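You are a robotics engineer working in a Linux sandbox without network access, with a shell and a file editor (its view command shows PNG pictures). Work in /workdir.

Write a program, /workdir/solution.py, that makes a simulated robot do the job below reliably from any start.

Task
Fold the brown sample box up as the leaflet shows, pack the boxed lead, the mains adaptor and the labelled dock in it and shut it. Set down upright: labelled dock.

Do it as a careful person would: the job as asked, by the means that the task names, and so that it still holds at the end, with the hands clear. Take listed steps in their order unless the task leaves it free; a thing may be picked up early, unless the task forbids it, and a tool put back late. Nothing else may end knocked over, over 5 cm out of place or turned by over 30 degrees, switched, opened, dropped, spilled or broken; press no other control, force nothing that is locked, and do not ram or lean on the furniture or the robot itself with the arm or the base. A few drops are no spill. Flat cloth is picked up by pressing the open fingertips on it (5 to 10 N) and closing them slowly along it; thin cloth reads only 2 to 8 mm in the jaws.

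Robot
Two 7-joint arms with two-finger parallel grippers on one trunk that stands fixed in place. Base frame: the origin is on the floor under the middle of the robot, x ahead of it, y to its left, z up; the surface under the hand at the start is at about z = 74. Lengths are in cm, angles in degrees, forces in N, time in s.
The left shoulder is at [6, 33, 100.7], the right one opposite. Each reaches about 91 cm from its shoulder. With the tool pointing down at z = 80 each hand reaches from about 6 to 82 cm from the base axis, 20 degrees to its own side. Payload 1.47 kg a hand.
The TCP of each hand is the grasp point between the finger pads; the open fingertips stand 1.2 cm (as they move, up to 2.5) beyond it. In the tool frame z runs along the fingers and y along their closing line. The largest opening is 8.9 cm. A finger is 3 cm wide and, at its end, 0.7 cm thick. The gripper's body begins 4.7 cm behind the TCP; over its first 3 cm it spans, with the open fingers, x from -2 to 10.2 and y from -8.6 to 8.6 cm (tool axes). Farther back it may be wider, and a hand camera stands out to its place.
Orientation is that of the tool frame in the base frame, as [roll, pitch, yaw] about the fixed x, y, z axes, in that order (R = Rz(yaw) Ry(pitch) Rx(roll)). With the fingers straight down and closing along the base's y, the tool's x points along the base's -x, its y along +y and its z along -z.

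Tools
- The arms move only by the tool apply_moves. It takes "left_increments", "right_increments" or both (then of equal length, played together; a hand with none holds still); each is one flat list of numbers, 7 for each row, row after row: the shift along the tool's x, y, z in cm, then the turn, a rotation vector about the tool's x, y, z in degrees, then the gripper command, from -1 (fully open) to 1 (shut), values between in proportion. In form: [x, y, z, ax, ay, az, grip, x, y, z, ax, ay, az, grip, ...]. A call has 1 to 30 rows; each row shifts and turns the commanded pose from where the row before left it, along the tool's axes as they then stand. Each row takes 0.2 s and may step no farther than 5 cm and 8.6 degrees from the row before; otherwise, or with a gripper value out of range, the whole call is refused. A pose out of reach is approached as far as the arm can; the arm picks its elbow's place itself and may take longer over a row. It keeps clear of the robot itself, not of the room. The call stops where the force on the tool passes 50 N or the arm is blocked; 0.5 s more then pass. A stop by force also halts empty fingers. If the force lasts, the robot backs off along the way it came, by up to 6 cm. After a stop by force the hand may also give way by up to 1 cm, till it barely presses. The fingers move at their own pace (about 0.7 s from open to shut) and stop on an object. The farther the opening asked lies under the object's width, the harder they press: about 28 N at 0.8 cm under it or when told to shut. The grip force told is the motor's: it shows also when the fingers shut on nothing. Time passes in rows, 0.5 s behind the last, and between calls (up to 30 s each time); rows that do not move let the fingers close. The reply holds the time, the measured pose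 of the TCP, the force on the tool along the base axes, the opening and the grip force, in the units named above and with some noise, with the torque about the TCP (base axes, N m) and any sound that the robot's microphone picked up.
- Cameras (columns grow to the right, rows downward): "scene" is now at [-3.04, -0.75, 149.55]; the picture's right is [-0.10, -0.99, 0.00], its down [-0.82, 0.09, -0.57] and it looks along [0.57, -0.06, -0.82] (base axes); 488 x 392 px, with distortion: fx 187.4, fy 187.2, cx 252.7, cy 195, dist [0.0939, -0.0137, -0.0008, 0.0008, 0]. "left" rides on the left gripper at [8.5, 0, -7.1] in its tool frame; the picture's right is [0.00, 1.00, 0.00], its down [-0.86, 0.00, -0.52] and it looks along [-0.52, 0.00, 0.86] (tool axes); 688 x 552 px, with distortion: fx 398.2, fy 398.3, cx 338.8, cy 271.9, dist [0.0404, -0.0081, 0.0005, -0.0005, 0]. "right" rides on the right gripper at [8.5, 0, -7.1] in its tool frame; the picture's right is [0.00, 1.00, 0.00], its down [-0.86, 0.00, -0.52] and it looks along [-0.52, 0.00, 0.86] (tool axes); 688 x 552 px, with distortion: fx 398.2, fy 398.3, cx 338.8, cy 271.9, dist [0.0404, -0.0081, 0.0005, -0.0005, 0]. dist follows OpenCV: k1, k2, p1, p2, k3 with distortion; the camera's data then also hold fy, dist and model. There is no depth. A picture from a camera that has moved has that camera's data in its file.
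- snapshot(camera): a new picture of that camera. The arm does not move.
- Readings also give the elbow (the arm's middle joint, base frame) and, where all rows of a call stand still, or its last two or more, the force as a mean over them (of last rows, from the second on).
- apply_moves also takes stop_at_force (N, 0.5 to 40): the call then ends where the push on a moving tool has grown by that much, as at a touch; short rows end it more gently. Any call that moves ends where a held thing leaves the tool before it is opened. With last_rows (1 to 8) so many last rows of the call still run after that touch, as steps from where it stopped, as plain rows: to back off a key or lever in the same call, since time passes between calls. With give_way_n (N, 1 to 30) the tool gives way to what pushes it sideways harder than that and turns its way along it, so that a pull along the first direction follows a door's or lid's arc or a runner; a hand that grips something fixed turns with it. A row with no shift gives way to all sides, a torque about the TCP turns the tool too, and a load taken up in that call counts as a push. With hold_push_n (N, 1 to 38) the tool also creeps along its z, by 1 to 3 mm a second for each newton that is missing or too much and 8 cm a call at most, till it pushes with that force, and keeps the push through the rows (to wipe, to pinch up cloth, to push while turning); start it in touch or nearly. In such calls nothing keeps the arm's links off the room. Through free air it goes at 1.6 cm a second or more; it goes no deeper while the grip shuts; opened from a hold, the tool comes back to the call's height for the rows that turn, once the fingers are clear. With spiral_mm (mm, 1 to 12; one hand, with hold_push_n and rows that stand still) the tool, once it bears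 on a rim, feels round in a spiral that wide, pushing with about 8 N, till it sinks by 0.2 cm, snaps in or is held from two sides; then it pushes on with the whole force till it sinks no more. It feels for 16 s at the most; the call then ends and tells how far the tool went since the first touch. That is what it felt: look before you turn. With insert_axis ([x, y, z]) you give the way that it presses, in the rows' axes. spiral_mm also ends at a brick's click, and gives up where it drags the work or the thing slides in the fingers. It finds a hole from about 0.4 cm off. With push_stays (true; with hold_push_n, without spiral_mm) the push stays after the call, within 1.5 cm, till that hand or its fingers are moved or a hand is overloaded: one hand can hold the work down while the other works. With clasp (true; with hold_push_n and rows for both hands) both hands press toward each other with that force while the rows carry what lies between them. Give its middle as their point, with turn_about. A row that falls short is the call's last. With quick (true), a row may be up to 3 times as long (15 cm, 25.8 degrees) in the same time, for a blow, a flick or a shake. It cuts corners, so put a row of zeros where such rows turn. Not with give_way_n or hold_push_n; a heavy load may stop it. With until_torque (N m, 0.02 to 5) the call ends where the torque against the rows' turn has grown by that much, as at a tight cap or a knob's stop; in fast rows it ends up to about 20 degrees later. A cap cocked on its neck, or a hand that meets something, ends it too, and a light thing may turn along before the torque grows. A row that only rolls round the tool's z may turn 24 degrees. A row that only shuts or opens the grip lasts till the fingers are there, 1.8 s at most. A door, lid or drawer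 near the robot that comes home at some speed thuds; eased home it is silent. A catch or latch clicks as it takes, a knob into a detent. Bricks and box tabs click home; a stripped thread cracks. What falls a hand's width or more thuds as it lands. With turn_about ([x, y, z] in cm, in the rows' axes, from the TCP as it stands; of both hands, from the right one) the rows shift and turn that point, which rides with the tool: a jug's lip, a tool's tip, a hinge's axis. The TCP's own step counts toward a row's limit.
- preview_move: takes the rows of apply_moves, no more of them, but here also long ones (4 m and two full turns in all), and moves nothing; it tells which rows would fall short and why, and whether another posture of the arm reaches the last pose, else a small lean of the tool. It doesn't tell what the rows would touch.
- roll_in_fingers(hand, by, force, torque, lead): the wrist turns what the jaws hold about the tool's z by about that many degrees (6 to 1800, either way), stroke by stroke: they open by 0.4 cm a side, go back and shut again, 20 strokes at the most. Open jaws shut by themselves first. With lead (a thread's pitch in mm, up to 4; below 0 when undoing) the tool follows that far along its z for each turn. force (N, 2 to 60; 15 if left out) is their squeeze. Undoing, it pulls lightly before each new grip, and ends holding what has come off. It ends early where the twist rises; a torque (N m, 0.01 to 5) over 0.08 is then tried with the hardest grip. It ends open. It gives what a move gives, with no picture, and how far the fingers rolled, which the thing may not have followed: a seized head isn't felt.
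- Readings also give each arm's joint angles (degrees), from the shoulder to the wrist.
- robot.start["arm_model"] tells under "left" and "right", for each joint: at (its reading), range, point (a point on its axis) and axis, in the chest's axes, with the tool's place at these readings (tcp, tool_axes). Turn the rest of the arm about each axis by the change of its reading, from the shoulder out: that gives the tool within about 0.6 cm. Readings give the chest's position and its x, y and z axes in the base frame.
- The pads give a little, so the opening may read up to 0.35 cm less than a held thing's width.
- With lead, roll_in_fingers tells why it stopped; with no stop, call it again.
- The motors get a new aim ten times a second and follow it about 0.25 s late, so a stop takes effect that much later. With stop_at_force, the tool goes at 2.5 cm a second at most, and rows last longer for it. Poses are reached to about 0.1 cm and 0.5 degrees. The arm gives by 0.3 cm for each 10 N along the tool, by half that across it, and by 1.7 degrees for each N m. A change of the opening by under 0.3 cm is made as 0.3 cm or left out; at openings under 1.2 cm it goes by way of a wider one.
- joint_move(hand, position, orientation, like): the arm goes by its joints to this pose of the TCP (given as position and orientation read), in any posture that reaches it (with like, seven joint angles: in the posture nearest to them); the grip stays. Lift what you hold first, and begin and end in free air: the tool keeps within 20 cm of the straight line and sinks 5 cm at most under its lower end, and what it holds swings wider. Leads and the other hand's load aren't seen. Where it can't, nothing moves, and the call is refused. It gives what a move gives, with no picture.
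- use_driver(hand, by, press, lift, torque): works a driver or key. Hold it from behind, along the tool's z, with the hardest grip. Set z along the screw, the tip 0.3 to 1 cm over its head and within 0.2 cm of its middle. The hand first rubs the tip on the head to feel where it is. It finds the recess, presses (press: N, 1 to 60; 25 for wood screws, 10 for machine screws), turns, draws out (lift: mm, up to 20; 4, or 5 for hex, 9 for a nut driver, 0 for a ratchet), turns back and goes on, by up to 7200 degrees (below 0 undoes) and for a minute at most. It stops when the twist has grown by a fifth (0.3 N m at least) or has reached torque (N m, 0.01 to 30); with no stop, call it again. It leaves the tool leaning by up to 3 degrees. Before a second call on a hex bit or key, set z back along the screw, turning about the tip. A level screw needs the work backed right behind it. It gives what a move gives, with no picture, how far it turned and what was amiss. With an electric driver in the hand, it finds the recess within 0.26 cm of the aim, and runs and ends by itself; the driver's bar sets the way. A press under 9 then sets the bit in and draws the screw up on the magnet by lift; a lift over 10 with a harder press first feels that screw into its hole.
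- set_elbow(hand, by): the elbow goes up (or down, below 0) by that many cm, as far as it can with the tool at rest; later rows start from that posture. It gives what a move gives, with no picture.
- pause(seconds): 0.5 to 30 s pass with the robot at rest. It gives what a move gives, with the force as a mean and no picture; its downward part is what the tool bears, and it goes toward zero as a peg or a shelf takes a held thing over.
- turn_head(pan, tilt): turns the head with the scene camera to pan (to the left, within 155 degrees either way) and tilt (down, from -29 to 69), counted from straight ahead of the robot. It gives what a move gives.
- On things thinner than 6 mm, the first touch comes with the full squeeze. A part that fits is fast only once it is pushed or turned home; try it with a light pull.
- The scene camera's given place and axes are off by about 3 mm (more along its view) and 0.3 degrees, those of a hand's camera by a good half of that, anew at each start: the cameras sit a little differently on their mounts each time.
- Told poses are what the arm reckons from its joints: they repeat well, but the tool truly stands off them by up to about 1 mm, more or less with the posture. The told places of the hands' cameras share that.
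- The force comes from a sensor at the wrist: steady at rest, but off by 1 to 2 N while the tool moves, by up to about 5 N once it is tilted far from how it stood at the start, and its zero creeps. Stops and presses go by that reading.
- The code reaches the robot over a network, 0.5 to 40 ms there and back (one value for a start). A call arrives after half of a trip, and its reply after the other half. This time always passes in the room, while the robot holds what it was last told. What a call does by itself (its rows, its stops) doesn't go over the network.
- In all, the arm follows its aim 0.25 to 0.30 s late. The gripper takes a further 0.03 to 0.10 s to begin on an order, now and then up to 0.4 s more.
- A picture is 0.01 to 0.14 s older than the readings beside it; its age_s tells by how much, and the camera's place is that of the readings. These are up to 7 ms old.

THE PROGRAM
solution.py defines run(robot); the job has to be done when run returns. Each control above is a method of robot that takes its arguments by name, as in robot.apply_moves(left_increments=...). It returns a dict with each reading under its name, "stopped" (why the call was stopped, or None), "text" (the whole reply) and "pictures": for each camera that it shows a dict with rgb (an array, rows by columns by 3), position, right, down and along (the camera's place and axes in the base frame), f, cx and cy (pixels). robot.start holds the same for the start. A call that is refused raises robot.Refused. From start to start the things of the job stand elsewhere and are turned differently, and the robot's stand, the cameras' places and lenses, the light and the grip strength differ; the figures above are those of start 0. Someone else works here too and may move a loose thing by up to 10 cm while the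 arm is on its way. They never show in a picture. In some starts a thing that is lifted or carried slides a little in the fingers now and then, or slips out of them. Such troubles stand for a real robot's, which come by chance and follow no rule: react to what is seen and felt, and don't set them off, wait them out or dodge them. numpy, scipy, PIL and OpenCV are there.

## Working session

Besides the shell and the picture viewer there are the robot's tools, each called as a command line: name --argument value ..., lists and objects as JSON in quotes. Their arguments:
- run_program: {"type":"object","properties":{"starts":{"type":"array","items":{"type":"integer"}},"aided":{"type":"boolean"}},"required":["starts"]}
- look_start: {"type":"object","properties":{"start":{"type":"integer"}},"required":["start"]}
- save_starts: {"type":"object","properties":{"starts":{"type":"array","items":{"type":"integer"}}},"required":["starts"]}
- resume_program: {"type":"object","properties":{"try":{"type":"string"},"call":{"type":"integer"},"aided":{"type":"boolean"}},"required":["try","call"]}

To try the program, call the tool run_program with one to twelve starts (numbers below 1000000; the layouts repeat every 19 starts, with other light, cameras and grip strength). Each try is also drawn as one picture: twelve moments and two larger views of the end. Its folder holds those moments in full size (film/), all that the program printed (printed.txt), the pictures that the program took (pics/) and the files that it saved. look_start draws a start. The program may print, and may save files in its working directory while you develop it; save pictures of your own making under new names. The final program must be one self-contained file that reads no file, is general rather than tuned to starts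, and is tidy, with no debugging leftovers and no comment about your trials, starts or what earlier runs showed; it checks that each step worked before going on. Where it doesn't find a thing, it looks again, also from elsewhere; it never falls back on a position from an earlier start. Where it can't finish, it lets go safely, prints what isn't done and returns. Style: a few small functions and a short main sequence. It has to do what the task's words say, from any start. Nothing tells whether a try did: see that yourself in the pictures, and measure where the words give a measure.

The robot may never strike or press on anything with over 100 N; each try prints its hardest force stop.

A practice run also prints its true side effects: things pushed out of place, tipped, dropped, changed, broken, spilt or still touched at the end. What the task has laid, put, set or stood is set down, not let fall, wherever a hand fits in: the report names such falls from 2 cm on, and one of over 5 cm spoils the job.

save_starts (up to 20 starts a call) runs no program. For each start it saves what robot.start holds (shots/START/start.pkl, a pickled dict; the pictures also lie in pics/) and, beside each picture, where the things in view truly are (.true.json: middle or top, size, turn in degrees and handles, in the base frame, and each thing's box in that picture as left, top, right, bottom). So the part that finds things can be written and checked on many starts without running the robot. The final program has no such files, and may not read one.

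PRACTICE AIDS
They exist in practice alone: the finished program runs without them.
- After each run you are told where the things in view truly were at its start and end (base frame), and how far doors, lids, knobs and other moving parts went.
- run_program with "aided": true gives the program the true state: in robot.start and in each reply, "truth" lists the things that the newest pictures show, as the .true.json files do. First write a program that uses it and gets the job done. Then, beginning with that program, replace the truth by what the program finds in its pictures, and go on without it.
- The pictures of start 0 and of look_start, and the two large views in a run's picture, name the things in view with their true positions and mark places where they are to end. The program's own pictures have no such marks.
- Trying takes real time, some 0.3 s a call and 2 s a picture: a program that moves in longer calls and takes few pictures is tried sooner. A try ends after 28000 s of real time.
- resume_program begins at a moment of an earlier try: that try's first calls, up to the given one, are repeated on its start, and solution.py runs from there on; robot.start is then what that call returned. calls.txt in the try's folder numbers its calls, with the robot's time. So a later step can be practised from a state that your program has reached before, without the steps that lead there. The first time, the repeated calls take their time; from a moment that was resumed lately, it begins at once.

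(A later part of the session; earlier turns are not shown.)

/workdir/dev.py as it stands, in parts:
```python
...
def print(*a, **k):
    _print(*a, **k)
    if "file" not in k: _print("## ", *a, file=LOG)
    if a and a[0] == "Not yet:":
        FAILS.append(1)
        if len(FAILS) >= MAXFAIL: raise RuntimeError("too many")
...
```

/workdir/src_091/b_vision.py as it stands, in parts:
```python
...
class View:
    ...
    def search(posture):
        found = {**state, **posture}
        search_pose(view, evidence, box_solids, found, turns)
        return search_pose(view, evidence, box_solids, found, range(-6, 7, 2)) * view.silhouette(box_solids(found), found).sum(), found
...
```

```bash
cd /workdir && sed -n 940,1240p solution.py
```

```text
            prepare()
        if job.state["front"] < 80:
            roll_inner_wall(job, hand)
        else:
            job.straddle(hand, job.finger(8.95, 2.5, 0, 3.2, 1.6))
        press_tabs(job, hand)
        job.look(hand, 8)
        if job.state["front"] < 80 or not job.clicked and attempt < 3:
            return False
        seat_wall_top(job)
        return True

    stages = ((0, 0, 0), (10, 5, 0), (45, 8, 4), (52, 31, 55), (52, 37, 70), (90, 80, 100))
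    job.shapes = [dict(zip(("front", "top", "inner"), angles)) for angles in stages]
    job.insist(raise_wall)
    job.clicked = False
    job.insist(roll, 4)
    job.state.update(front=90, top=90, inner=90)


def fold_back(job):
    """Tip the box back by its front wall, so that the table bends the back wall up."""
    def action(_):
        job.take_front_wall()
        tipped = [job.tipped(job.aim["left"], angle) for angle in range(0, 81, 5)]
        job.move("left", *tipped, step=1.5)
        job.call("pause", seconds=4)
        job.move("left", *tipped[::-1], step=1.5, settle=1)
        job.grip("left", 3)
        job.survey()
        return job.state["back"] > 6
    job.shapes = []
    job.postures = [{"base": tipped * angle, "back": angle} for tipped in (0, 1) for angle in (0.1, 6, 12, 18, 25, 33)]
    job.insist(action)


def bend_lid(job):
    """Bend the flap and the wings while the front hand pins the lid."""
    def pin(station, u, lean):
        job.carry_to(station)
        job.pin(job.hand(1), job.finger(u, 0.8, lean), 25)

    hand = job.hand(-1)
    bend(job, "flap", Panel(job, hand, (-31.26, 0), -X, 5.44), lambda: pin("lid", -23, 40), 102, 52)
    for s, station in ((-job.far, "lid"), (job.far, "pack")):
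        bend(job, ("wing", s), Panel(job, hand, (-25.2, 10.7 * s), s * Y, 5.6), lambda: pin(station, -17.5, 25), 158, 87)


# ---------------------------------------------------------------- packing

def hover(job, pose):
    """Bring the right hand to a pose with its elbow kept in, away from whatever stands beside the table."""
    tuck, camera = np.clip(1.5 * (pose[0][0] - 46), -25, 25), np.degrees(np.arctan2(pose[1][1, 0], pose[1][0, 0]))
    job.swing("right", within_reach("right", pose), (tuck, 0, -tuck, 120, 0, 55, -camera))


def sight(job, item):
    """Look for an item with the right hand's camera; if it shows, note where and how it lies."""
    view = job.view("right")
    found, match = fit_item(view, job.state, {**item, "fallen": False})
    if item["colour"] == "black" and not (match and shows_label(view, found)):
        found, match = fit_item(view, job.state, {**item, "fallen": True})
    item.update({key: found[key] for key in ("x", "y", "yaw", "fallen") if match > 0.55})
    return match > 0.55


def width(item):
    return item["length" if item["fallen"] else "width"]


def grasp_pose(item, height):
    """Over the item; one that has fallen is taken by its ends, higher up and with the camera on the side of its top."""
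    camera = np.r_[cs(item["yaw"] if item["fallen"] else (item["yaw"] + 65) % 180 - 65), 0]
    place = np.array([item["x"], item["y"], TABLE + height + reach(width(item))]) + 0.8 * item["fallen"] * (camera + Z)
    return place, down(camera), width(item) + 2.1


def locate(job, item):
    """Search the tray, the box and the table between them, and end over the item with the jaws square to it."""
    box = job.point((0, 0, 0))[:2]
    for x, y in (job.tray, box - (0, 4), (job.tray + box) / 2, job.tray + (10, 6), job.tray + (-6, 6)):
        job.park("right")
        job.grip("right", OPEN)
        hover(job, (np.array([x, y, TABLE + 28]), rot(Y, -20) @ down(X), OPEN))
        if sight(job, item):
            for _ in range(3):
                place = np.array([item["x"], item["y"]])
                hover(job, grasp_pose(item, 17))
                if not sight(job, item):
                    break
                if np.linalg.norm(place - (item["x"], item["y"])) < 1.5:
                    return
    raise Trouble("it is not to be seen")


def pick(job, item):
    job.move("right", grasp_pose(item, 8))
    if job.move("right", grasp_pose(item, 0.65), step=0.5, stop_at_force=5) and job.aim["right"][0][2] > grasp_pose(item, 1.2)[0][2]:
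        raise Trouble("the fingers came down on something")
    job.grip("right", width(item) - item["squeeze"])
    if not job.holds("right"):
        job.grip("right", 1.5)
    if not job.holds("right"):
        raise Trouble("the fingers missed it")


def set_down(job, goal):
    """Lower what the right hand holds till it stands, and let go. False where it came to rest on something."""
    early = job.move("right", moved(goal, 1.2 * Z), step=0.5, stop_at_force=4, carrying=True)
    if not early:
        job.move("right", moved(goal, -0.6 * Z), step=0.12, stop_at_force=3, carrying=True)
    job.grip("right", job.reading["right_opening"] + 1.4)
    return not early


def carry(job, goal):
    """Take what the right hand holds over the card to its place; after trouble, take it back."""
    start = job.aim["right"]
    corners = np.vstack([solid.reshape(-1, 3) for solid in box_solids(job.state)])
    lift = (corners[corners[:, 1] < job.state["y"] + 12, 2].max() - TABLE + 1.5) * Z
    try:
        job.move("right", moved(start, lift), moved(goal, lift), step=2, turn=6, settle=1, carrying=True)
        job.confirm()
    except Trouble:
        if job.holds("right"):
            job.move("right", moved(start, lift), step=2, turn=6, carrying=True)
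            set_down(job, start)
        raise
    return set_down(job, goal)


def tip_up(job):
    """Turn what the right hand holds till its top is nearly up, and let it settle on its foot."""
    lying = job.aim["right"]
    tipped = moved(lying, Z, rot(lying[1][:, 1], 70), lying[0])
    job.move("right", moved(lying, 4 * Z), moved(tipped, 3 * Z), step=1.5, turn=5, carrying=True)
    set_down(job, tipped)
    job.move("right", backed(job.aim["right"], 8), step=1.5)


def stand_up(job, item):
    """Lay the fallen dock in the tray with its top to the right, make room for the arm and tip the dock up."""
    pick(job, item)
    job.rise("right", TABLE + 22)
    item.update(x=job.tray[0], y=job.tray[1], yaw=-90)
    hover(job, grasp_pose(item, 20))
    set_down(job, opened(grasp_pose(item, 0.6), job.aim["right"][2]))
    job.carry_to("aside")
    locate(job, item)
    if item["fallen"] and abs(item["yaw"] + 90) < 25:
        pick(job, item)
        tip_up(job)


def pack_item(job, item):
    def action(_):
        job.carry_to("pack", flat=True)
        locate(job, item)
        if item["fallen"]:
            stand_up(job, item)
            return False
        pick(job, item)
        u, beyond = item["place"]
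        goal = job.pose((u, job.far * beyond, 0.6), down(job.end("left") * X), job.aim["right"][2])
        level = carry(job, goal)
        job.rise("right", goal[0][2] + 17)
        return level and sight(job, item) and not item["fallen"] and np.linalg.norm(goal[0][:2] - (item["x"], item["y"])) < 3
    job.insist(action, 9)


def pack(job):
    job.shapes = []
    job.survey()
    for item in ITEMS.values():
        pack_item(job, {**item, "x": job.tray[0], "y": job.tray[1], "yaw": 0.0, "fallen": False})


# ---------------------------------------------------------------- shutting

def lift_lid(job):
    """Hold a sunken lid up by its near wing with the front hand."""
    hand, s = job.hand(1), -job.far
    job.look(hand, -15)
    flat = job.pose((-21, *((10.7 * s, HALF) + 2.8 * cs(job.state["wing", s]) * (s, 1))), down(X))
    job.straddle(hand, opened(job.tipped(flat, -job.state["back"]), 4))
    job.grip(hand, 0)
    job.move(hand, *[job.tipped(flat, -angle) for angle in np.linspace(job.state["back"], 22, 5)], step=1.5)


def get_under_lid(job):
    """Bring a finger of the back hand under the lid."""
    front, back, sunken = job.hand(1), job.hand(-1), job.state["back"] < 18
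    if sunken:
        lift_lid(job)
    job.travel(back, job.finger(-35, 9, -47, forward=0.6))
    job.move(back, job.finger(-34, 2.7, -47, forward=0.6), job.finger(-29, 2.7, -47, forward=0.6), step=1.5)
    if sunken:
        job.park(front)


def ahead(job, u, z):
    """The open front hand, leaning out, with the inner corners of its fingertips at this place."""
    return job.pose((u, 0, z), rot(Y, 30) @ down(X), 7, (-1.6, 0, 0))


def on_flap(job, lid, flap, along):
    return ahead(job, *((-8.65, 6.45) + 16.31 * cs(90 - lid) + along * cs(90 - lid - flap) + HALF * cs(180 - lid - flap)))


def behind(job, wall, lid, along, lean=55):
    """The back hand's fingertip on the outside of the lid, this far from its crease."""
    point = (-8.65, HALF) + 6.3 * cs(180 - wall) + along * cs(180 - wall - lid) + HALF * cs(270 - wall - lid)
    return job.finger(*point, -lean, forward=0.6 if wall + lid < 180 - lean else -0.6)


def close_lid(job):
    """The back hand turns the lid over; the front hand keeps the box from sliding and tucks the flap in."""
    front, back = job.hand(1), job.hand(-1)
    limp = job.state["lid"] > 10            # a lid that has been bent before does not take the back wall along
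    places = (4, 4, 4, 12.4) if limp else (6, 10, 10, 12.4)

    def on_lid(lid):
        """While no hand holds the box back, the finger keeps its place on the lid, or it would drag the box along."""
        return behind(job, 91, lid, np.interp(lid, (30, 58, 83, 92), places), np.interp(lid, (76, 92), (55, 41)))

    def push(poses, step):
        if job.move(back, *poses, step=step, settle=1, stop_at_force=14):
            raise Trouble("the lid catches on something")

    job.travel(front, ahead(job, 13, 5.3))
    job.move(front, ahead(job, 8.9, 5.3), step=1)
    if limp:
        job.move(back, *[behind(job, wall, 45, 1) for wall in np.linspace(35, 90, 8)], step=1.2, settle=1)
    else:
        job.move(back, *[behind(job, wall, 0, 14, 47) for wall in np.linspace(15, 55, 6)],
                 *[behind(job, wall, 0, along) for wall, along in np.linspace((55, 14), (90, 6), 7)], step=1.2, settle=1)
    push(map(on_lid, range(58 if limp else 3, 59, 5)), 0.4)
    job.move(front, ahead(job, 12.5, 5.5), ahead(job, 12.5, 15.5), on_flap(job, 60, 35, 4.3), step=2, settle=1)
    tuck = ((60, 58, 4.3), (61, 70, 4.1), (62, 82, 3.9), (63, 94, 3.7), (64, 108, 3.5), (66, 119, 3.4), (71, 118, 3.2), (75, 112, 2.6))
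    frames = [{front: on_flap(job, *stage), back: on_lid(stage[0] - 1)} for stage in tuck]
    job.play([*frames, {**frames[-1], back: on_lid(81)}], step=0.25, settle=2)
    job.move(front, ahead(job, 12, 9), ahead(job, 12, 5.3), ahead(job, 9, 5.3), step=1.5)
    push(map(on_lid, (86, 90, 92)), 0.3)
    job.move(back, job.aim[back], settle=15, hold_push_n=12, insert_axis=(-job.aim[back][1][2]).tolist())
    job.rise(back)


def is_shut(job):
    job.park(job.hand(-1))
    job.look(job.hand(1), 5)
    return job.state["lid"] > 84


def push_from_edge(job):
    """Where the shut box stands out over the table's edge, slide it in with the open fingers."""
    hand, lack = job.hand(1), job.edge + 13.5 - job.state["x"]
    if lack > 2:
        beside = job.pose((0, -14.5 * job.far, 2.5), down(job.far * Y), 7)
        job.straddle(hand, beside)
        if job.move(hand, moved(beside, (lack + 1.6) * X), moved(beside, lack * X), step=0.4, stop_at_force=10):
            raise Trouble("the box does not slide")
        job.state["x"] += lack


def shut(job):
    def action(_):
        if job.state["back"] < 45:
            job.carry_to("pack")
        if not is_shut(job):
            get_under_lid(job)
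            try:
                close_lid(job)
            finally:
                job.move(job.hand(1), moved(job.aim[job.hand(1)], 6 * job.axis(X)))    # out from under the flap
            if not is_shut(job):
                return False
        seat_wall_top(job)
        push_from_edge(job)
        return is_shut(job)
    job.postures = [{"base": 0, "back": back, "lid": lid, "flap": 87 if lid > 80 else 60} for back, lid in
                    ((90, 91), (90, 75), (88, 58), (75, 45), (60, 30), (45, 20), (33, 0), (25, 0), (18, 0), (12, 0), (5, 0))]
    job.insist(action, 4)
    job.park("left", "right")


STEPS = {"finding the blank": find_box, "folding the sides": fold_sides, "folding the ears": fold_ears,
         "folding the front wall": fold_front, "folding the back wall": fold_back,
         "bending the flap and the wings": bend_lid, "packing": pack, "shutting the lid": shut}


def run(robot):
    job, left_to_do = Job(robot), list(STEPS)
    try:
        for name, step in STEPS.items():
            step(job)
            left_to_do.remove(name)
        print("The box is folded, packed and shut.")
    except Trouble as trouble:
        print(f"Not done: {', '.join(left_to_do)} ({trouble}).")
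        with contextlib.suppress(Trouble):
            job.park("left", "right")
```

View /workdir/v_items.png

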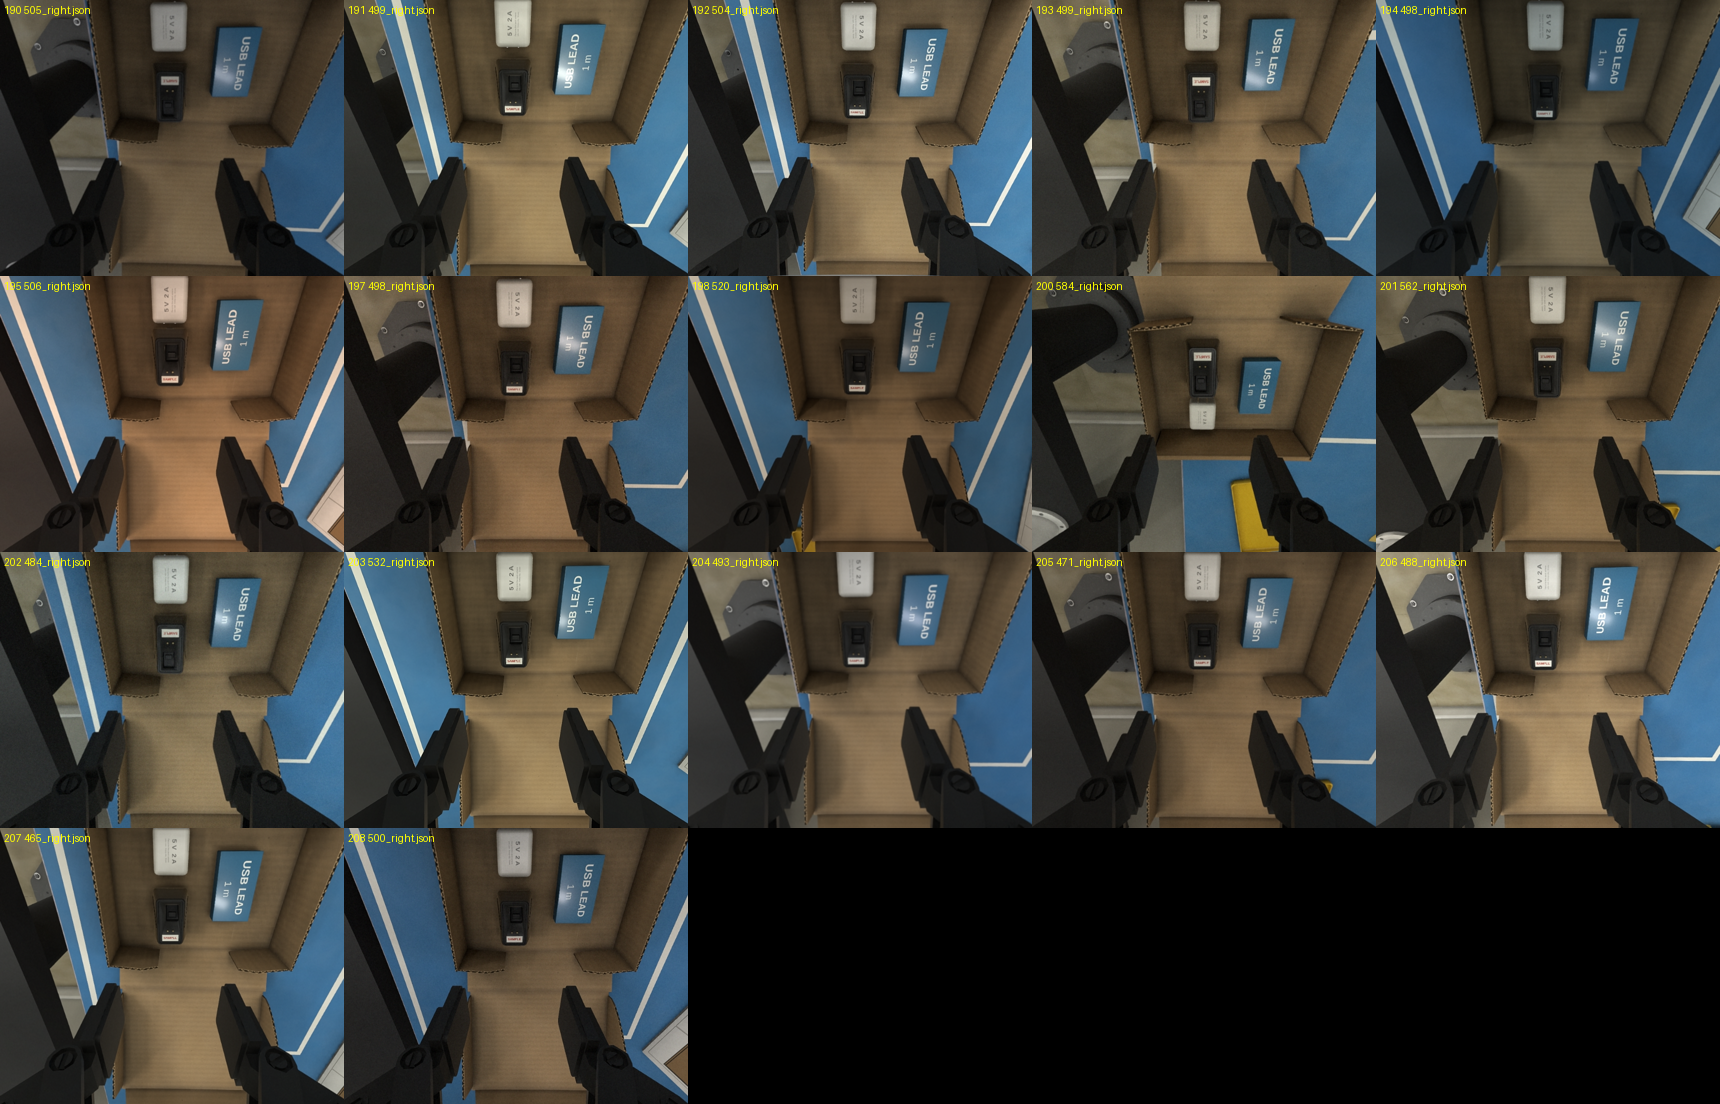

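View /workdir/v_end.png

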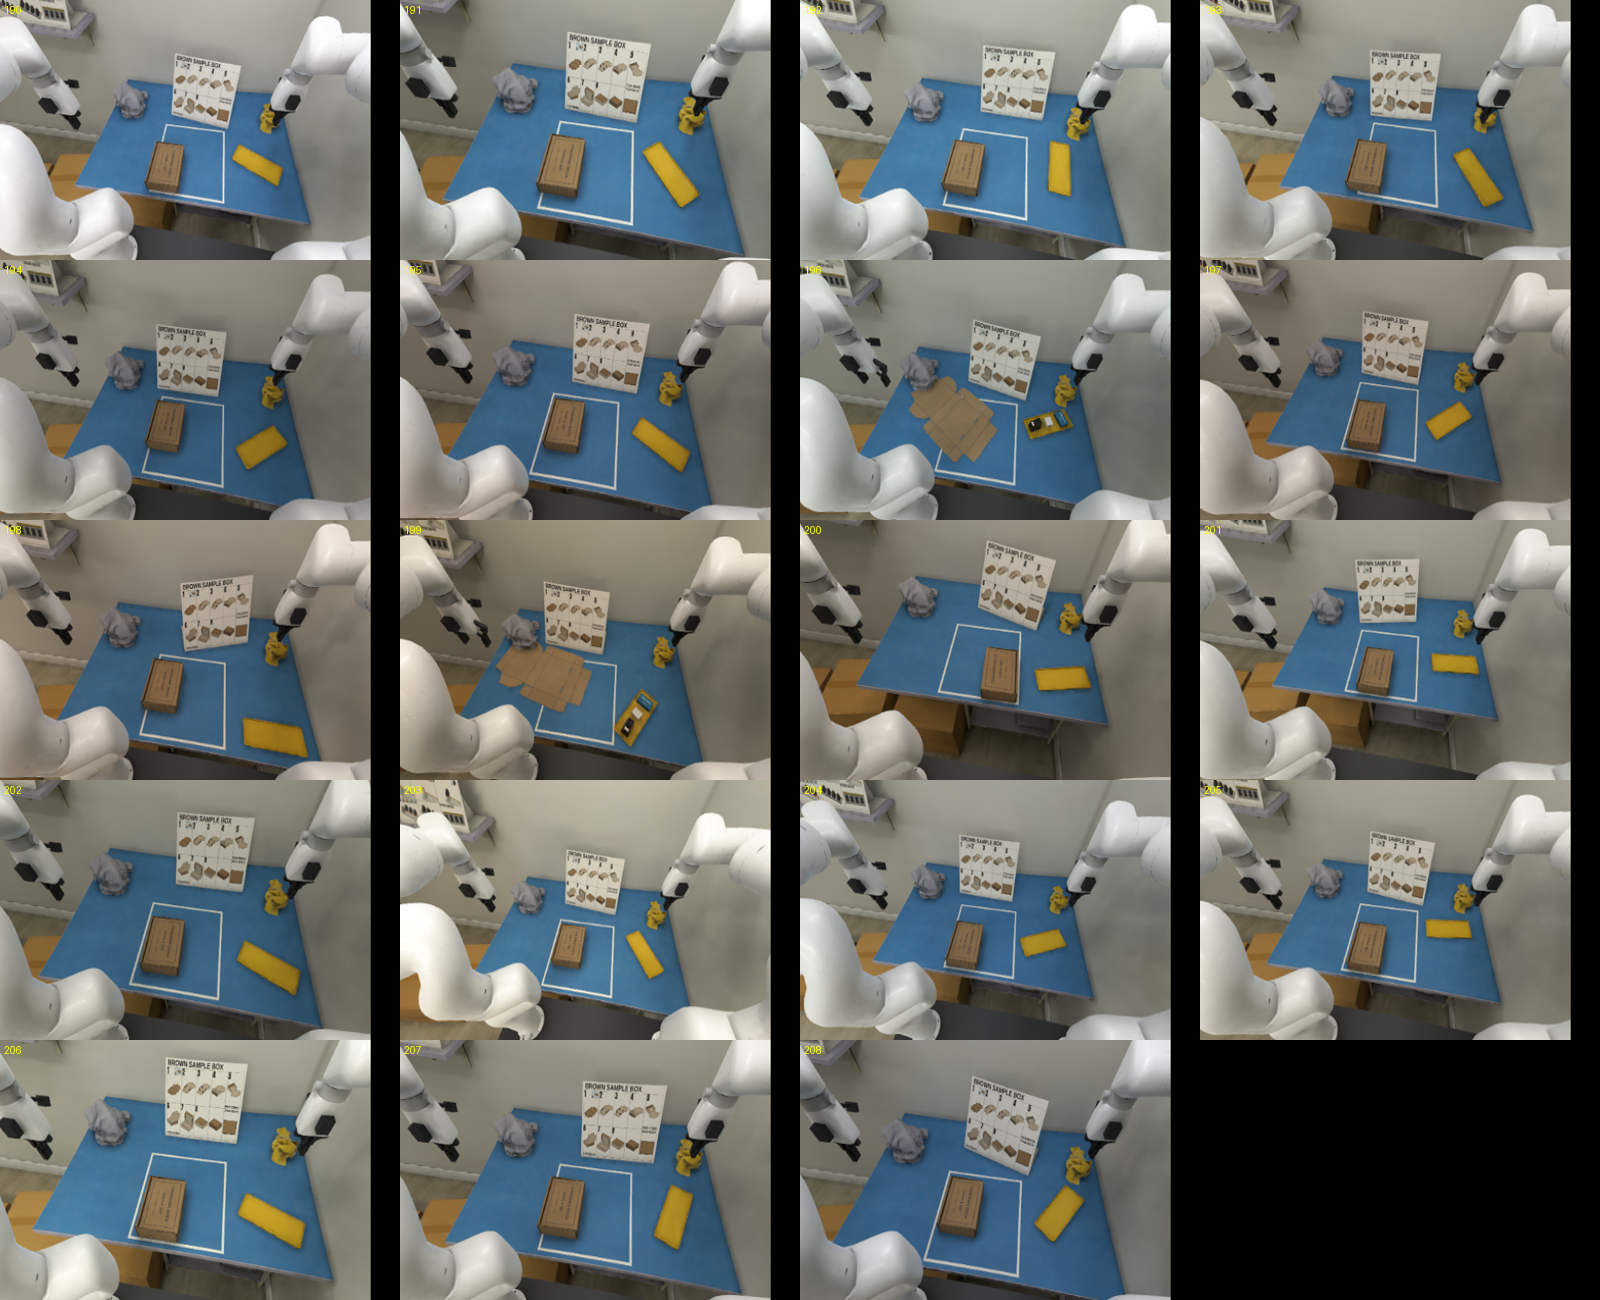

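```bash
cd /workdir && python3 - <<'E'
import difflib
def seq(d): return [l.split() for l in open(f'runs/{d}/calls.txt')]
a=seq('092_start204')
for o in ('092_start205','092_start206'):
    b=seq(o)
    sm=difflib.SequenceMatcher(None,[x[3] for x in a],[x[3] for x in b],autojunk=False)
    print(o,[(t,i1+1,i2,j2-j1) for t,i1,i2,j1,j2 in sm.get_opcodes() if t!='equal' and i2-i1>2])
code={'apply_moves':'.','snapshot':'s','joint_move':'J','turn_head':'H','pause':'P'}
s=''.join(code[x[3]] for x in a)
for i in range(0,len(s),50): print(i+1,a[i][1],s[i:i+50])
E
ls runs/092_start204/pics/*.png | sed 's/.*\///; s/.png//' | tr '\n' ' '
```

```text
092_start205 [('delete', 5, 20, 0), ('delete', 189, 197, 0)]
092_start206 [('delete', 5, 20, 0), ('delete', 102, 119, 0)]
1 3.0 JJHss......s....J.JHs......s....J.JHss.s.s.sJ.s.s.
51 102.6 sJ....ss.................P...ssJ.....ss...........
101 209.3 ......P...ss.....ss....P...ss.....ss....P...ss....
151 339.8 .ss.....P...ss.....ss.....P...ssJ......JHs.....ss.
201 464.3 ...................ss.............ss..J.....ss....
251 596.1 ..P.....JHs.ss........JHs....ss...............P...
301 707.5 ssJ.....ss.................P...ssJ..ss........JHs.
351 816.7 ...ss.................P...ss..JJHs.ss.......JHs.Js
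401 921.1 Js.....s.....s.J.JsJs.....s.....s.J.JsJs.....s....
451 1035.0 .s.J.ss.................J..ss.....ssJ
000_left 000_right 000_scene 005_scene 006_scene 016_scene 028_scene 038_scene 049_scene 050_scene 052_left 055_left 057_left 061_right 064_right 066_right 075_left 076_scene 103_left 104_scene 112_left 113_scene 139_left 140_scene 146_left 147_scene 158_left 159_scene 166_left 167_scene 177_left 178_scene 184_left 185_scene 196_left 197_scene 203_left 204_scene 215_left 216_scene 226_scene 232_left 233_scene 256_left 257_scene 272_left 273_scene 282_left 283_scene 299_scene 301_left 302_scene 313_scene 318_right 319_scene 340_right 341_scene 348_right 349_scene 372_right 373_scene 377_left 378_scene 389_scene 394_right 395_scene 418_right 419_scene 425_scene 427_left 428_scene 438_scene 441_right 443_right 449_scene 455_right 460_right 462_right 468_scene 474_right 479_right 481_right 487_scene 493_right 497_left 498_scene 520_left 521_scene 527_left 528_scene 
```

```bash
cd /workdir && ls; python3 - <<'E'
import glob,re,os
for d in sorted(glob.glob('runs/*_start*')):
    m=re.search(r'(\d+)_start(\d+)',d)
    if int(m[2])%19 in (6,9):
        n=len(open(d+'/calls.txt').readlines()) if os.path.exists(d+'/calls.txt') else -1
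        p=open(d+'/printed.txt').read().strip().split('\n')[-1][:110] if os.path.exists(d+'/printed.txt') else ''
        print(d,n,p)
E
```

```text
cand.py
cases.pkl
chk_end.py
chk_items.py
chk_seq.py
cl.sh
ct.py
dev.py
devlib.py
dry.py
e1.py
ed.py
exp.py
extra_drop.py.txt
extra_probe.py.txt
extra_shirt.py.txt
extra_tuck.py.txt
final_077.py
final_087.py
final_091.py
it1.py
it10.py
it11.py
it12.py
it12.txt
it2.py
it3.py
it4.py
it5.py
it6.py
it7.py
it8.py
it9.py
k1.py
k2.py
k3.py
k4.py
k5.py
k6.py
k7.py
kin.py
kt.py
lb.py
lb.txt
lb2.py
lb_after.txt
lb_before.txt
lg.sh
lib.py
mk.py
mk.sh
mon.py
off134.py
old_solution_040.py
ops.py
pics
rf.py
rl.sh
runs
shots
sl.sh
solution.py
sp.py
src
src_067
src_073
src_077
src_087
src_091
st134.pkl
start0
sub.py
summ.py
t1.py
t2.py
t3.py
t4.py
t5.py
t6.py
t7.py
t8.py
t9.py
v.png
v_end.png
v_items.png
vt.py
runs/041_start6 193 t=435 calls=193 (47.5,21.6,-100.0) err(-0.0,-0.2,-0.0) tilt 0/0
runs/043_start6 23 t=42 calls=23 (46.8,20.5,-119.3) err(-0.1,-0.1,-0.3) tilt 0/0
runs/045_start9 -1 
runs/047_start6 16 t=38 calls=16 (40.0,14.9,-121.5) err(-2.3,-3.6,-1.5) tilt 0/0
runs/047_start9 177 t=395 calls=177 (99.4,2.8,172.0) err(319.6,2.5,-8.0) tilt 0/89 ba=0/3 li=0/3 fl=0/-2 s-=0/2 e+-=0/6
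runs/056_start25 16 t=31 calls=16 (43.9,22.8,-121.3) err(-2.2,-2.8,-0.3) tilt 0/0 fl=0/-3
runs/056_start28 16 t=33 calls=16 (43.2,21.2,-102.6) err(-7.6,-0.5,21.4) tilt 0/1 w+=0/-2
runs/056_start44 12 t=22 calls=12 (44.2,24.1,-121.4) err(-2.1,-1.6,0.6) tilt 0/0
runs/056_start6 16 t=34 calls=16 (44.5,23.1,-121.5) err(-4.0,-5.6,0.5) tilt 0/0 fl=0/-2
runs/056_start66 16 t=36 calls=16 (43.8,21.3,-102.4) err(-6.7,-11.3,0.6) tilt 0/0 w+=0/-2
runs/057_start44 28 t=50 calls=28 (48.5,30.2,-121.4) err(0.9,2.4,-0.4) tilt 0/0
runs/057_start6 29 t=56 calls=29 (48.8,29.2,-121.6) err(2.3,3.3,-1.6) tilt 0/0 fl=0/-2
runs/057_start66 29 t=56 calls=29 (50.8,34.3,-102.4) err(-5.6,16.6,27.6) tilt 0/1 w+=0/-2 e-+=0/3
runs/058_start25 23 t=43 calls=23 (46.2,26.1,-121.2) err(-5.3,-6.2,0.8) tilt 0/0
runs/058_start28 31 t=58 calls=31 (44.6,23.9,-102.6) err(-7.6,-20.5,9.4) tilt 0/1 w+=0/-2
runs/058_start44 24 t=50 calls=24 (46.2,26.9,-121.4) err(-3.0,-2.4,1.6) tilt 0/1 li=0/-2 fl=0/-3
runs/058_start47 17 t=37 calls=17 (51.5,33.5,-102.8) err(4.3,-6.1,15.2) tilt 0/0 w+=0/-3
runs/058_start6 9 t=18 calls=9 (48.8,29.2,-121.6) err(-0.2,-0.6,-0.6) tilt 0/0
runs/058_start9 31 t=58 calls=31 (44.8,23.7,-102.5) err(-5.8,-10.2,3.5) tilt 0/1 w+=0/-2
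runs/059_start25 21 t=49 calls=21 (43.3,20.9,-121.3) err(-3.8,-5.1,-0.3) tilt 0/0
runs/059_start28 16 t=39 calls=16 (48.6,27.1,-102.6) err(-2.2,-0.5,3.4) tilt 0/1
runs/059_start6 21 t=49 calls=21 (43.5,20.7,-121.6) err(-3.4,-5.2,-0.6) tilt 0/0
runs/059_start9 12 t=28 calls=12 (50.4,34.3,-102.5) err(-0.8,2.6,2.5) tilt 0/1
runs/060_start25 17 t=42 calls=17 (45.1,23.3,-121.2) err(-0.2,0.3,-0.2) tilt 0/0
runs/060_start44 17 t=42 calls=17 (44.9,23.9,-121.5) err(-0.5,1.1,-0.5) tilt 0/0
runs/060_start6 33 t=74 calls=33 (45.6,23.2,-120.7) err(-0.1,0.4,-0.7) tilt 0/0 fl=0/5
runs/061_start6 78 t=176 calls=47 (41.4,15.1,-119.7) err(0.3,1.1,-0.7) tilt 0/0 fl=0/34
runs/062_start25 19 t=47 calls=19 (44.3,21.7,-121.0) err(-0.8,0.0,-1.0) tilt 0/0
runs/062_start44 47 t=106 calls=47 (44.4,21.8,-121.1) err(-0.9,-0.3,-1.1) tilt 0/0 li=0/4 fl=0/18
runs/062_start6 52 t=110 calls=52 (44.9,22.2,-120.4) err(-2.5,1.4,-7.4) tilt 0/0 fl=0/6
runs/063_start101 15 Not done: finding the blank, folding the sides, folding the ears, folding the front wall, folding the back wal
runs/063_start104 12 Not done: finding the blank, folding the sides, folding the ears, folding the front wall, folding the back wal
runs/077_start123 15 Not done: finding the blank, folding the sides, folding the ears, folding the front wall, folding the back wal
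runs/078_start139 15 Not done: finding the blank, folding the sides, folding the ears, folding the front wall, folding the back wal
runs/087_start142 15 Not done: finding the blank, folding the sides, folding the ears, folding the front wall, folding the back wal
runs/088_start158 15 Not done: finding the blank, folding the sides, folding the ears, folding the front wall, folding the back wal
runs/091_start196 15 Not done: finding the blank, folding the sides, folding the ears, folding the front wall, folding the back wal
runs/092_start199 15 Not done: finding the blank, folding the sides, folding the ears, folding the front wall, folding the back wal
```

```bash
cd /workdir; echo ------; cat extra_shirt.py.txt; echo -----; cat mk.py; echo ----; cat dev.py | head -120
```

```text
--
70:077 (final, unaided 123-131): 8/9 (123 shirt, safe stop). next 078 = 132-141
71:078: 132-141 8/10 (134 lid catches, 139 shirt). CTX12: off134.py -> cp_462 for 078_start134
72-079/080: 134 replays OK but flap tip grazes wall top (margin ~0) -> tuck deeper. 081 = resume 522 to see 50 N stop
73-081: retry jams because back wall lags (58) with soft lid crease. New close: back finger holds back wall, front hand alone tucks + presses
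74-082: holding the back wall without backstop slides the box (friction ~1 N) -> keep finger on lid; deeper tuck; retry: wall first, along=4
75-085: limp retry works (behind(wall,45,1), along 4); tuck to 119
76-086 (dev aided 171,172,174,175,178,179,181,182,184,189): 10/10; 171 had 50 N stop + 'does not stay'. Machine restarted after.
77:087/088 (final_087, unaided 142-160): 17/19 (142,158 shirt), last ten 9/10, no force stops. 143: dock check false negative (yaw 90 off) -> fit_item picks quarter turn by IoU
78-089 (dev; push_from_edge + dock sectors): 5/5 but 143 had a 92 N stop
79-089: 92 N = seat finger slipped off the wall top's inner edge -> fingertips across the wall
80-090 dev 5/5 with crosswise seat. final_091.py = final build; unaided on 190-208 next
------

def shirt_test(job):
    n = int(os.getcwd().split("start")[-1])
    job.survey()
    job.press("right", job.finger(12, 0.6, 6), 12)
    job.press("left", job.pose((-24, -12.5, 0.6), down(-X)), 12)
    job.drag(PARK, job.axis(X) * 12, 0, hold_push_n=20, push_stays=True)
    view = job.view("scene")
    job.state = search_box(view, job.state, [], range(-10, 11, 5)); job.fits(view)
    job.press("right", job.pose((-18.3, 2, 0.6), rot(Y, 42) @ down(Y)), 29)
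    def safe(f):
        try: f()
        except Trouble as t:
            log("## kicked", t)
            job.move("right", job.aim["right"], settle=7, hold_push_n=20, push_stays=True, insert_axis=(-job.aim["right"][1][2]).tolist())
    job.look("left", -30, -X)
    panel = Panel(job, "left", (-31.26, -7.3), -X, 5.44)
    move = job.move
    job.move = lambda hand, *poses, **k: None if k.get("step") == 1 and k.get("settle") == 1 else move(hand, *poses, **k)
    panel.prise()
    del job.move
    checkpoint(job, "prised")
    outward, start, top = job.axis(-X), job.aim["left"], {6: 104, 25: 120, 44: 148}[n]
    at = lambda a: moved(start, 5.44 * (cs(a) - cs(48)) @ np.array([outward, Z]) - np.clip((a - 60) / 30, 0, 1) * 0.9 * Z)
    safe(lambda: job.move("left", *map(at, range(52, 73, 4)), step=0.5, settle=1))
    safe(lambda: job.move("left", *map(at, range(76, top + 1, 4)), step=0.5, settle=5))
    job.view("left")
    checkpoint(job, "over")
    safe(lambda: job.move("left", *map(at, range(top, 69, -6)), panel.at(7, 3), step=0.8))
    job.above("left", -30, -X)
    checkpoint(job, "folded")
    hold = lambda u, z, w: job.pose((u, 2, z), down(-X), w)
    job.travel("left", hold(-29.3, 9, 8.5))
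    job.move("left", hold(-29.3, 1.2, 8.5), step=0.5, stop_at_force=6)
    safe(lambda: job.move("left", *[hold(-29.3, 1.3, w) for w in (7, 5.5, 4, 2.5, 1, 0, 0, 0)]))
    job.view("left")
    safe(lambda: job.move("left", hold(-32, 4.8, 0), step=0.6, settle=1))
    for u in (-35, -38, -41, -44):
        safe(lambda: job.move("left", hold(u, 4.8, 0), step=0.6, settle=1))
        if np.linalg.norm(job.force("left")) > 14: break
    job.view("left")
    job.grip("left", 5)
    job.above("left", -33, -X)

def plan():
    n = int(os.getcwd().split("start")[-1])
    return [shirt_test] if n % 19 in (6, 9) else list(STEPS.values())
-----
"""mk.py final | mk.py PLAN_EXPR [run_dir call]  -> solution.py"""
import sys,glob
src=''.join(open(f).read() for f in sorted(glob.glob('src/*.py')))
if sys.argv[1]!='final':
    call,data=0,None
    if len(sys.argv)>2:
        call=int(sys.argv[3]); data=open(glob.glob(f'runs/{sys.argv[2]}*/cp_{call:03d}.pkl')[0],'rb').read()
    plan=sys.argv[1]
    if ':' in plan and 'lambda' not in plan: plan=f'list(STEPS.values())[{plan}]'
    extra=open('extra.py').read() if glob.glob('extra.py') else ''
    src+=open('dev.py').read()+extra+f'\nRESUME_CALL, RESUME = {call}, {data!r}\nPLAN = lambda: {plan}\n'
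compile(src,'solution.py','exec'); open('solution.py','w').write(src)
----


# ================================================================ development wrapper (not in the final file)
import os, pickle, sys, time, traceback
np.set_printoptions(precision=1, suppress=True, linewidth=200)
LOG = open("log.txt", "w", buffering=1)
TRUE = {"side": "%s side", "wing": "%s lid wing", "front": "front wall", "top": "wall top", "inner": "inner wall",
        "back": "back wall", "lid": "lid", "flap": "lid flap"}
def true_name(k):
    lr = lambda s: "right" if s > 0 else "left"
    if isinstance(k, str): return TRUE.get(k)
    if k[0] == "ear": return f"{lr(k[2])} {'front' if k[1] > 0 else 'back'} ear"
    return TRUE[k[0]] % lr(k[1])
def short(k): return k[:2] if isinstance(k, str) else k[0][0] + "".join("+" if x > 0 else "-" for x in k[1:])
def log(*a): print(*a, file=LOG)
def where():
    f, n = sys._getframe(), []
    while f: n.append(f.f_code.co_name); f = f.f_back
    skip = ("play", "move", "insist", "action", "run", "<module>", "<lambda>", "call", "where", "control", "dev_insist", "_run", "dev_fits", "<listcomp>", "dev_main")
    n = n[:n.index("run")] if "run" in n else n
    return "<".join([x for x in n if x not in skip][:3])
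class Proxy:
    def __init__(s, robot, n):
        s.robot, s.start, s.Refused, s.n, s.T, s.t = robot, robot.start, robot.Refused, n, {}, 0
        s.note(robot.start)
    def note(s, r):
        t = r.get("truth", []); t = t if isinstance(t, list) else t["things"]
        for x in t: s.T[x["name"].replace("brown sample box ", "")] = x
        s.t = r.get("t", s.t)
    def changes(s):
        out, seen = [], s.__dict__.setdefault("seen", {})
        for k in PANELS:
            t = s.T.get(true_name(k), {}).get("now")
            if t is not None and abs(t - seen.get(k, 0)) >= 1: seen[k] = t; out.append(f"{short(k)}={t:.0f}")
        for k, t in s.T.items():
            if "now" not in t and "centre" in t:
                p = np.array([*t["centre"], t.get("yaw", 0), t.get("tilt", 0)])
                if k not in seen: seen[k] = p
                if max(abs(p - seen[k]) / (0.4, 0.4, 0.4, 3, 3)) > 1: seen[k] = p; out.append(f"{k.split()[-1]}{p}")
        return "{" + " ".join(out) + "}" if out else ""
    def __getattr__(s, name):
        def control(**k):
            try: r = getattr(s.robot, name)(**k)
            except s.Refused as e:
                log("REFUSED", name, where(), e); raise
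            s.n += 1; s.note(r)
            w = where(); hands = [h for h in PARK if h + "_increments" in k or k.get("hand") == h]
            txt = " ".join(f"{h[0]}{np.array(r[h + '_position'])} F{np.array(r.get(h + '_mean force', r[h + '_force']))} w{r[h + '_opening']:.1f}/{r[h + '_finger_force']:.0f}"
                           + (f" q{np.round(r[h + '_joint angles']).astype(int)} e{np.array(r[h + '_elbow'])}" if name != "apply_moves" or w.startswith("travel") else "") for h in hands)
            odd = [l for l in r.get("text", "").split("\n") if l and not l.startswith(("t:", "left_", "right_", "chest", "head", "stopped", "STOPPED", "stops so far", "truth", "taken")) and "joints allow" not in l]
            log(f"{s.n} {s.t:.0f}s {name[:5]} {k.get('camera', '')} {where()} {txt}", s.changes(), "STOP " + r["stopped"] if r.get("stopped") else "", "!! " + " | ".join(odd)[:300] if odd else "")
            return r
        return control
def compare(job, state):
    T = job.robot.T; b = T.get("brown sample box")
    out = f"({state['x']:.1f},{state['y']:.1f},{state['yaw']:.1f})"
    if b: out += f" err({state['x'] - b['centre'][0]:.1f},{state['y'] - b['centre'][1]:.1f},{wrap(state['yaw'] - b['yaw'] + 90):.1f}) tilt {state['base']:.0f}/{b['tilt']}"
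    for k in PANELS:
        if k == "base": continue
        t = T.get(true_name(k), {}).get("now")
        if abs(state[k]) > 0.5 or t and abs(t) > 1.5: out += f" {short(k)}={state[k]:.0f}" + (f"/{t:.0f}" if t is not None else "")
    return out
_fit_box, _refine, _insist, _fit_item, _run = fit_box, refine, Job.insist, fit_item, run
JOB, FITTED = [], []
def refine(*a):
    FITTED.append(_refine(*a)); return FITTED[-1]
def fit_box(views, state, doubts, free=()):
    before, t0 = dict(state), time.time()
    good = _fit_box(views, state, doubts, free)
    job = JOB[0]
    pickle.dump(dict(before=before, after=state, doubts=doubts, free=free, views=[v.n for v in views], truth=job.robot.T), open(f"fit_{job.robot.n:03d}.pkl", "wb"))
    log("   FIT" if good else "   BADFIT", f"{FITTED[-1]:.0f}cm {time.time() - t0:.1f}s", compare(job, state))
    if free: log("   mounts", np.round(100 * np.array([state[k] for k in dict(free)])).astype(int))
    return good
def fit_item(view, box, state):
    pickle.dump(dict(box=box, item=state, view=view.n, truth=JOB[0].robot.T), open(f"item_{JOB[0].robot.n:03d}.pkl", "wb"))
    state, score = _fit_item(view, box, state)
    name = [k for k in ITEMS if ITEMS[k]["colour"] == state["colour"]][0]; t = JOB[0].robot.T.get(name)
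    log("   ITEM", name, f"score {score:.2f} ({state['x']:.1f},{state['y']:.1f},{state['yaw']:.0f})", t and (t["centre"], t["yaw"], t["tilt"]))
    return state, score
_view = Job.view
def dev_view(job, camera):
    v = _view(job, camera); v.n = (job.robot.n, camera); return v
Job.view = dev_view
def checkpoint(job, tag):
    data = {k: v for k, v in vars(job).items() if k not in ("robot", "reading")}
    pickle.dump(data, open(f"cp_{job.robot.n:03d}.pkl", "wb")); log(f"== CP {job.robot.n} {tag}")
def dev_insist(job, action, *a):
    checkpoint(job, where()); return _insist(job, action, *a)
Job.insist = dev_insist
_print = print
def print(*a, **k):
    _print(*a, **k)
    if "file" not in k: _print("## ", *a, file=LOG)
    if a and a[0] == "Not yet:":
        FAILS.append(1)
        if len(FAILS) >= MAXFAIL: raise RuntimeError("too many")
FAILS, MAXFAIL = [], 7
def run(robot):
    log(os.getcwd(), sys.argv, [k for k in robot.start if "left" not in k and "right" not in k])
    job = Job(Proxy(robot, RESUME_CALL)); JOB.append(job)
    if RESUME: vars(job).update(pickle.loads(RESUME))
    try:
        for step in PLAN():
            checkpoint(job, "STEP " + step.__name__); step(job)
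        print("DONE")
    except Trouble as trouble:
        print("TROUBLE", trouble); log(traceback.format_exc()[-900:])
    except Exception:
        print(traceback.format_exc()[-300:]); log(traceback.format_exc()[-1500:])
    checkpoint(job, "END")
    for c in ("scene",): job.view(c)
    print(f"t={job.robot.t:.0f} calls={job.robot.n}", compare(job, job.state))
```

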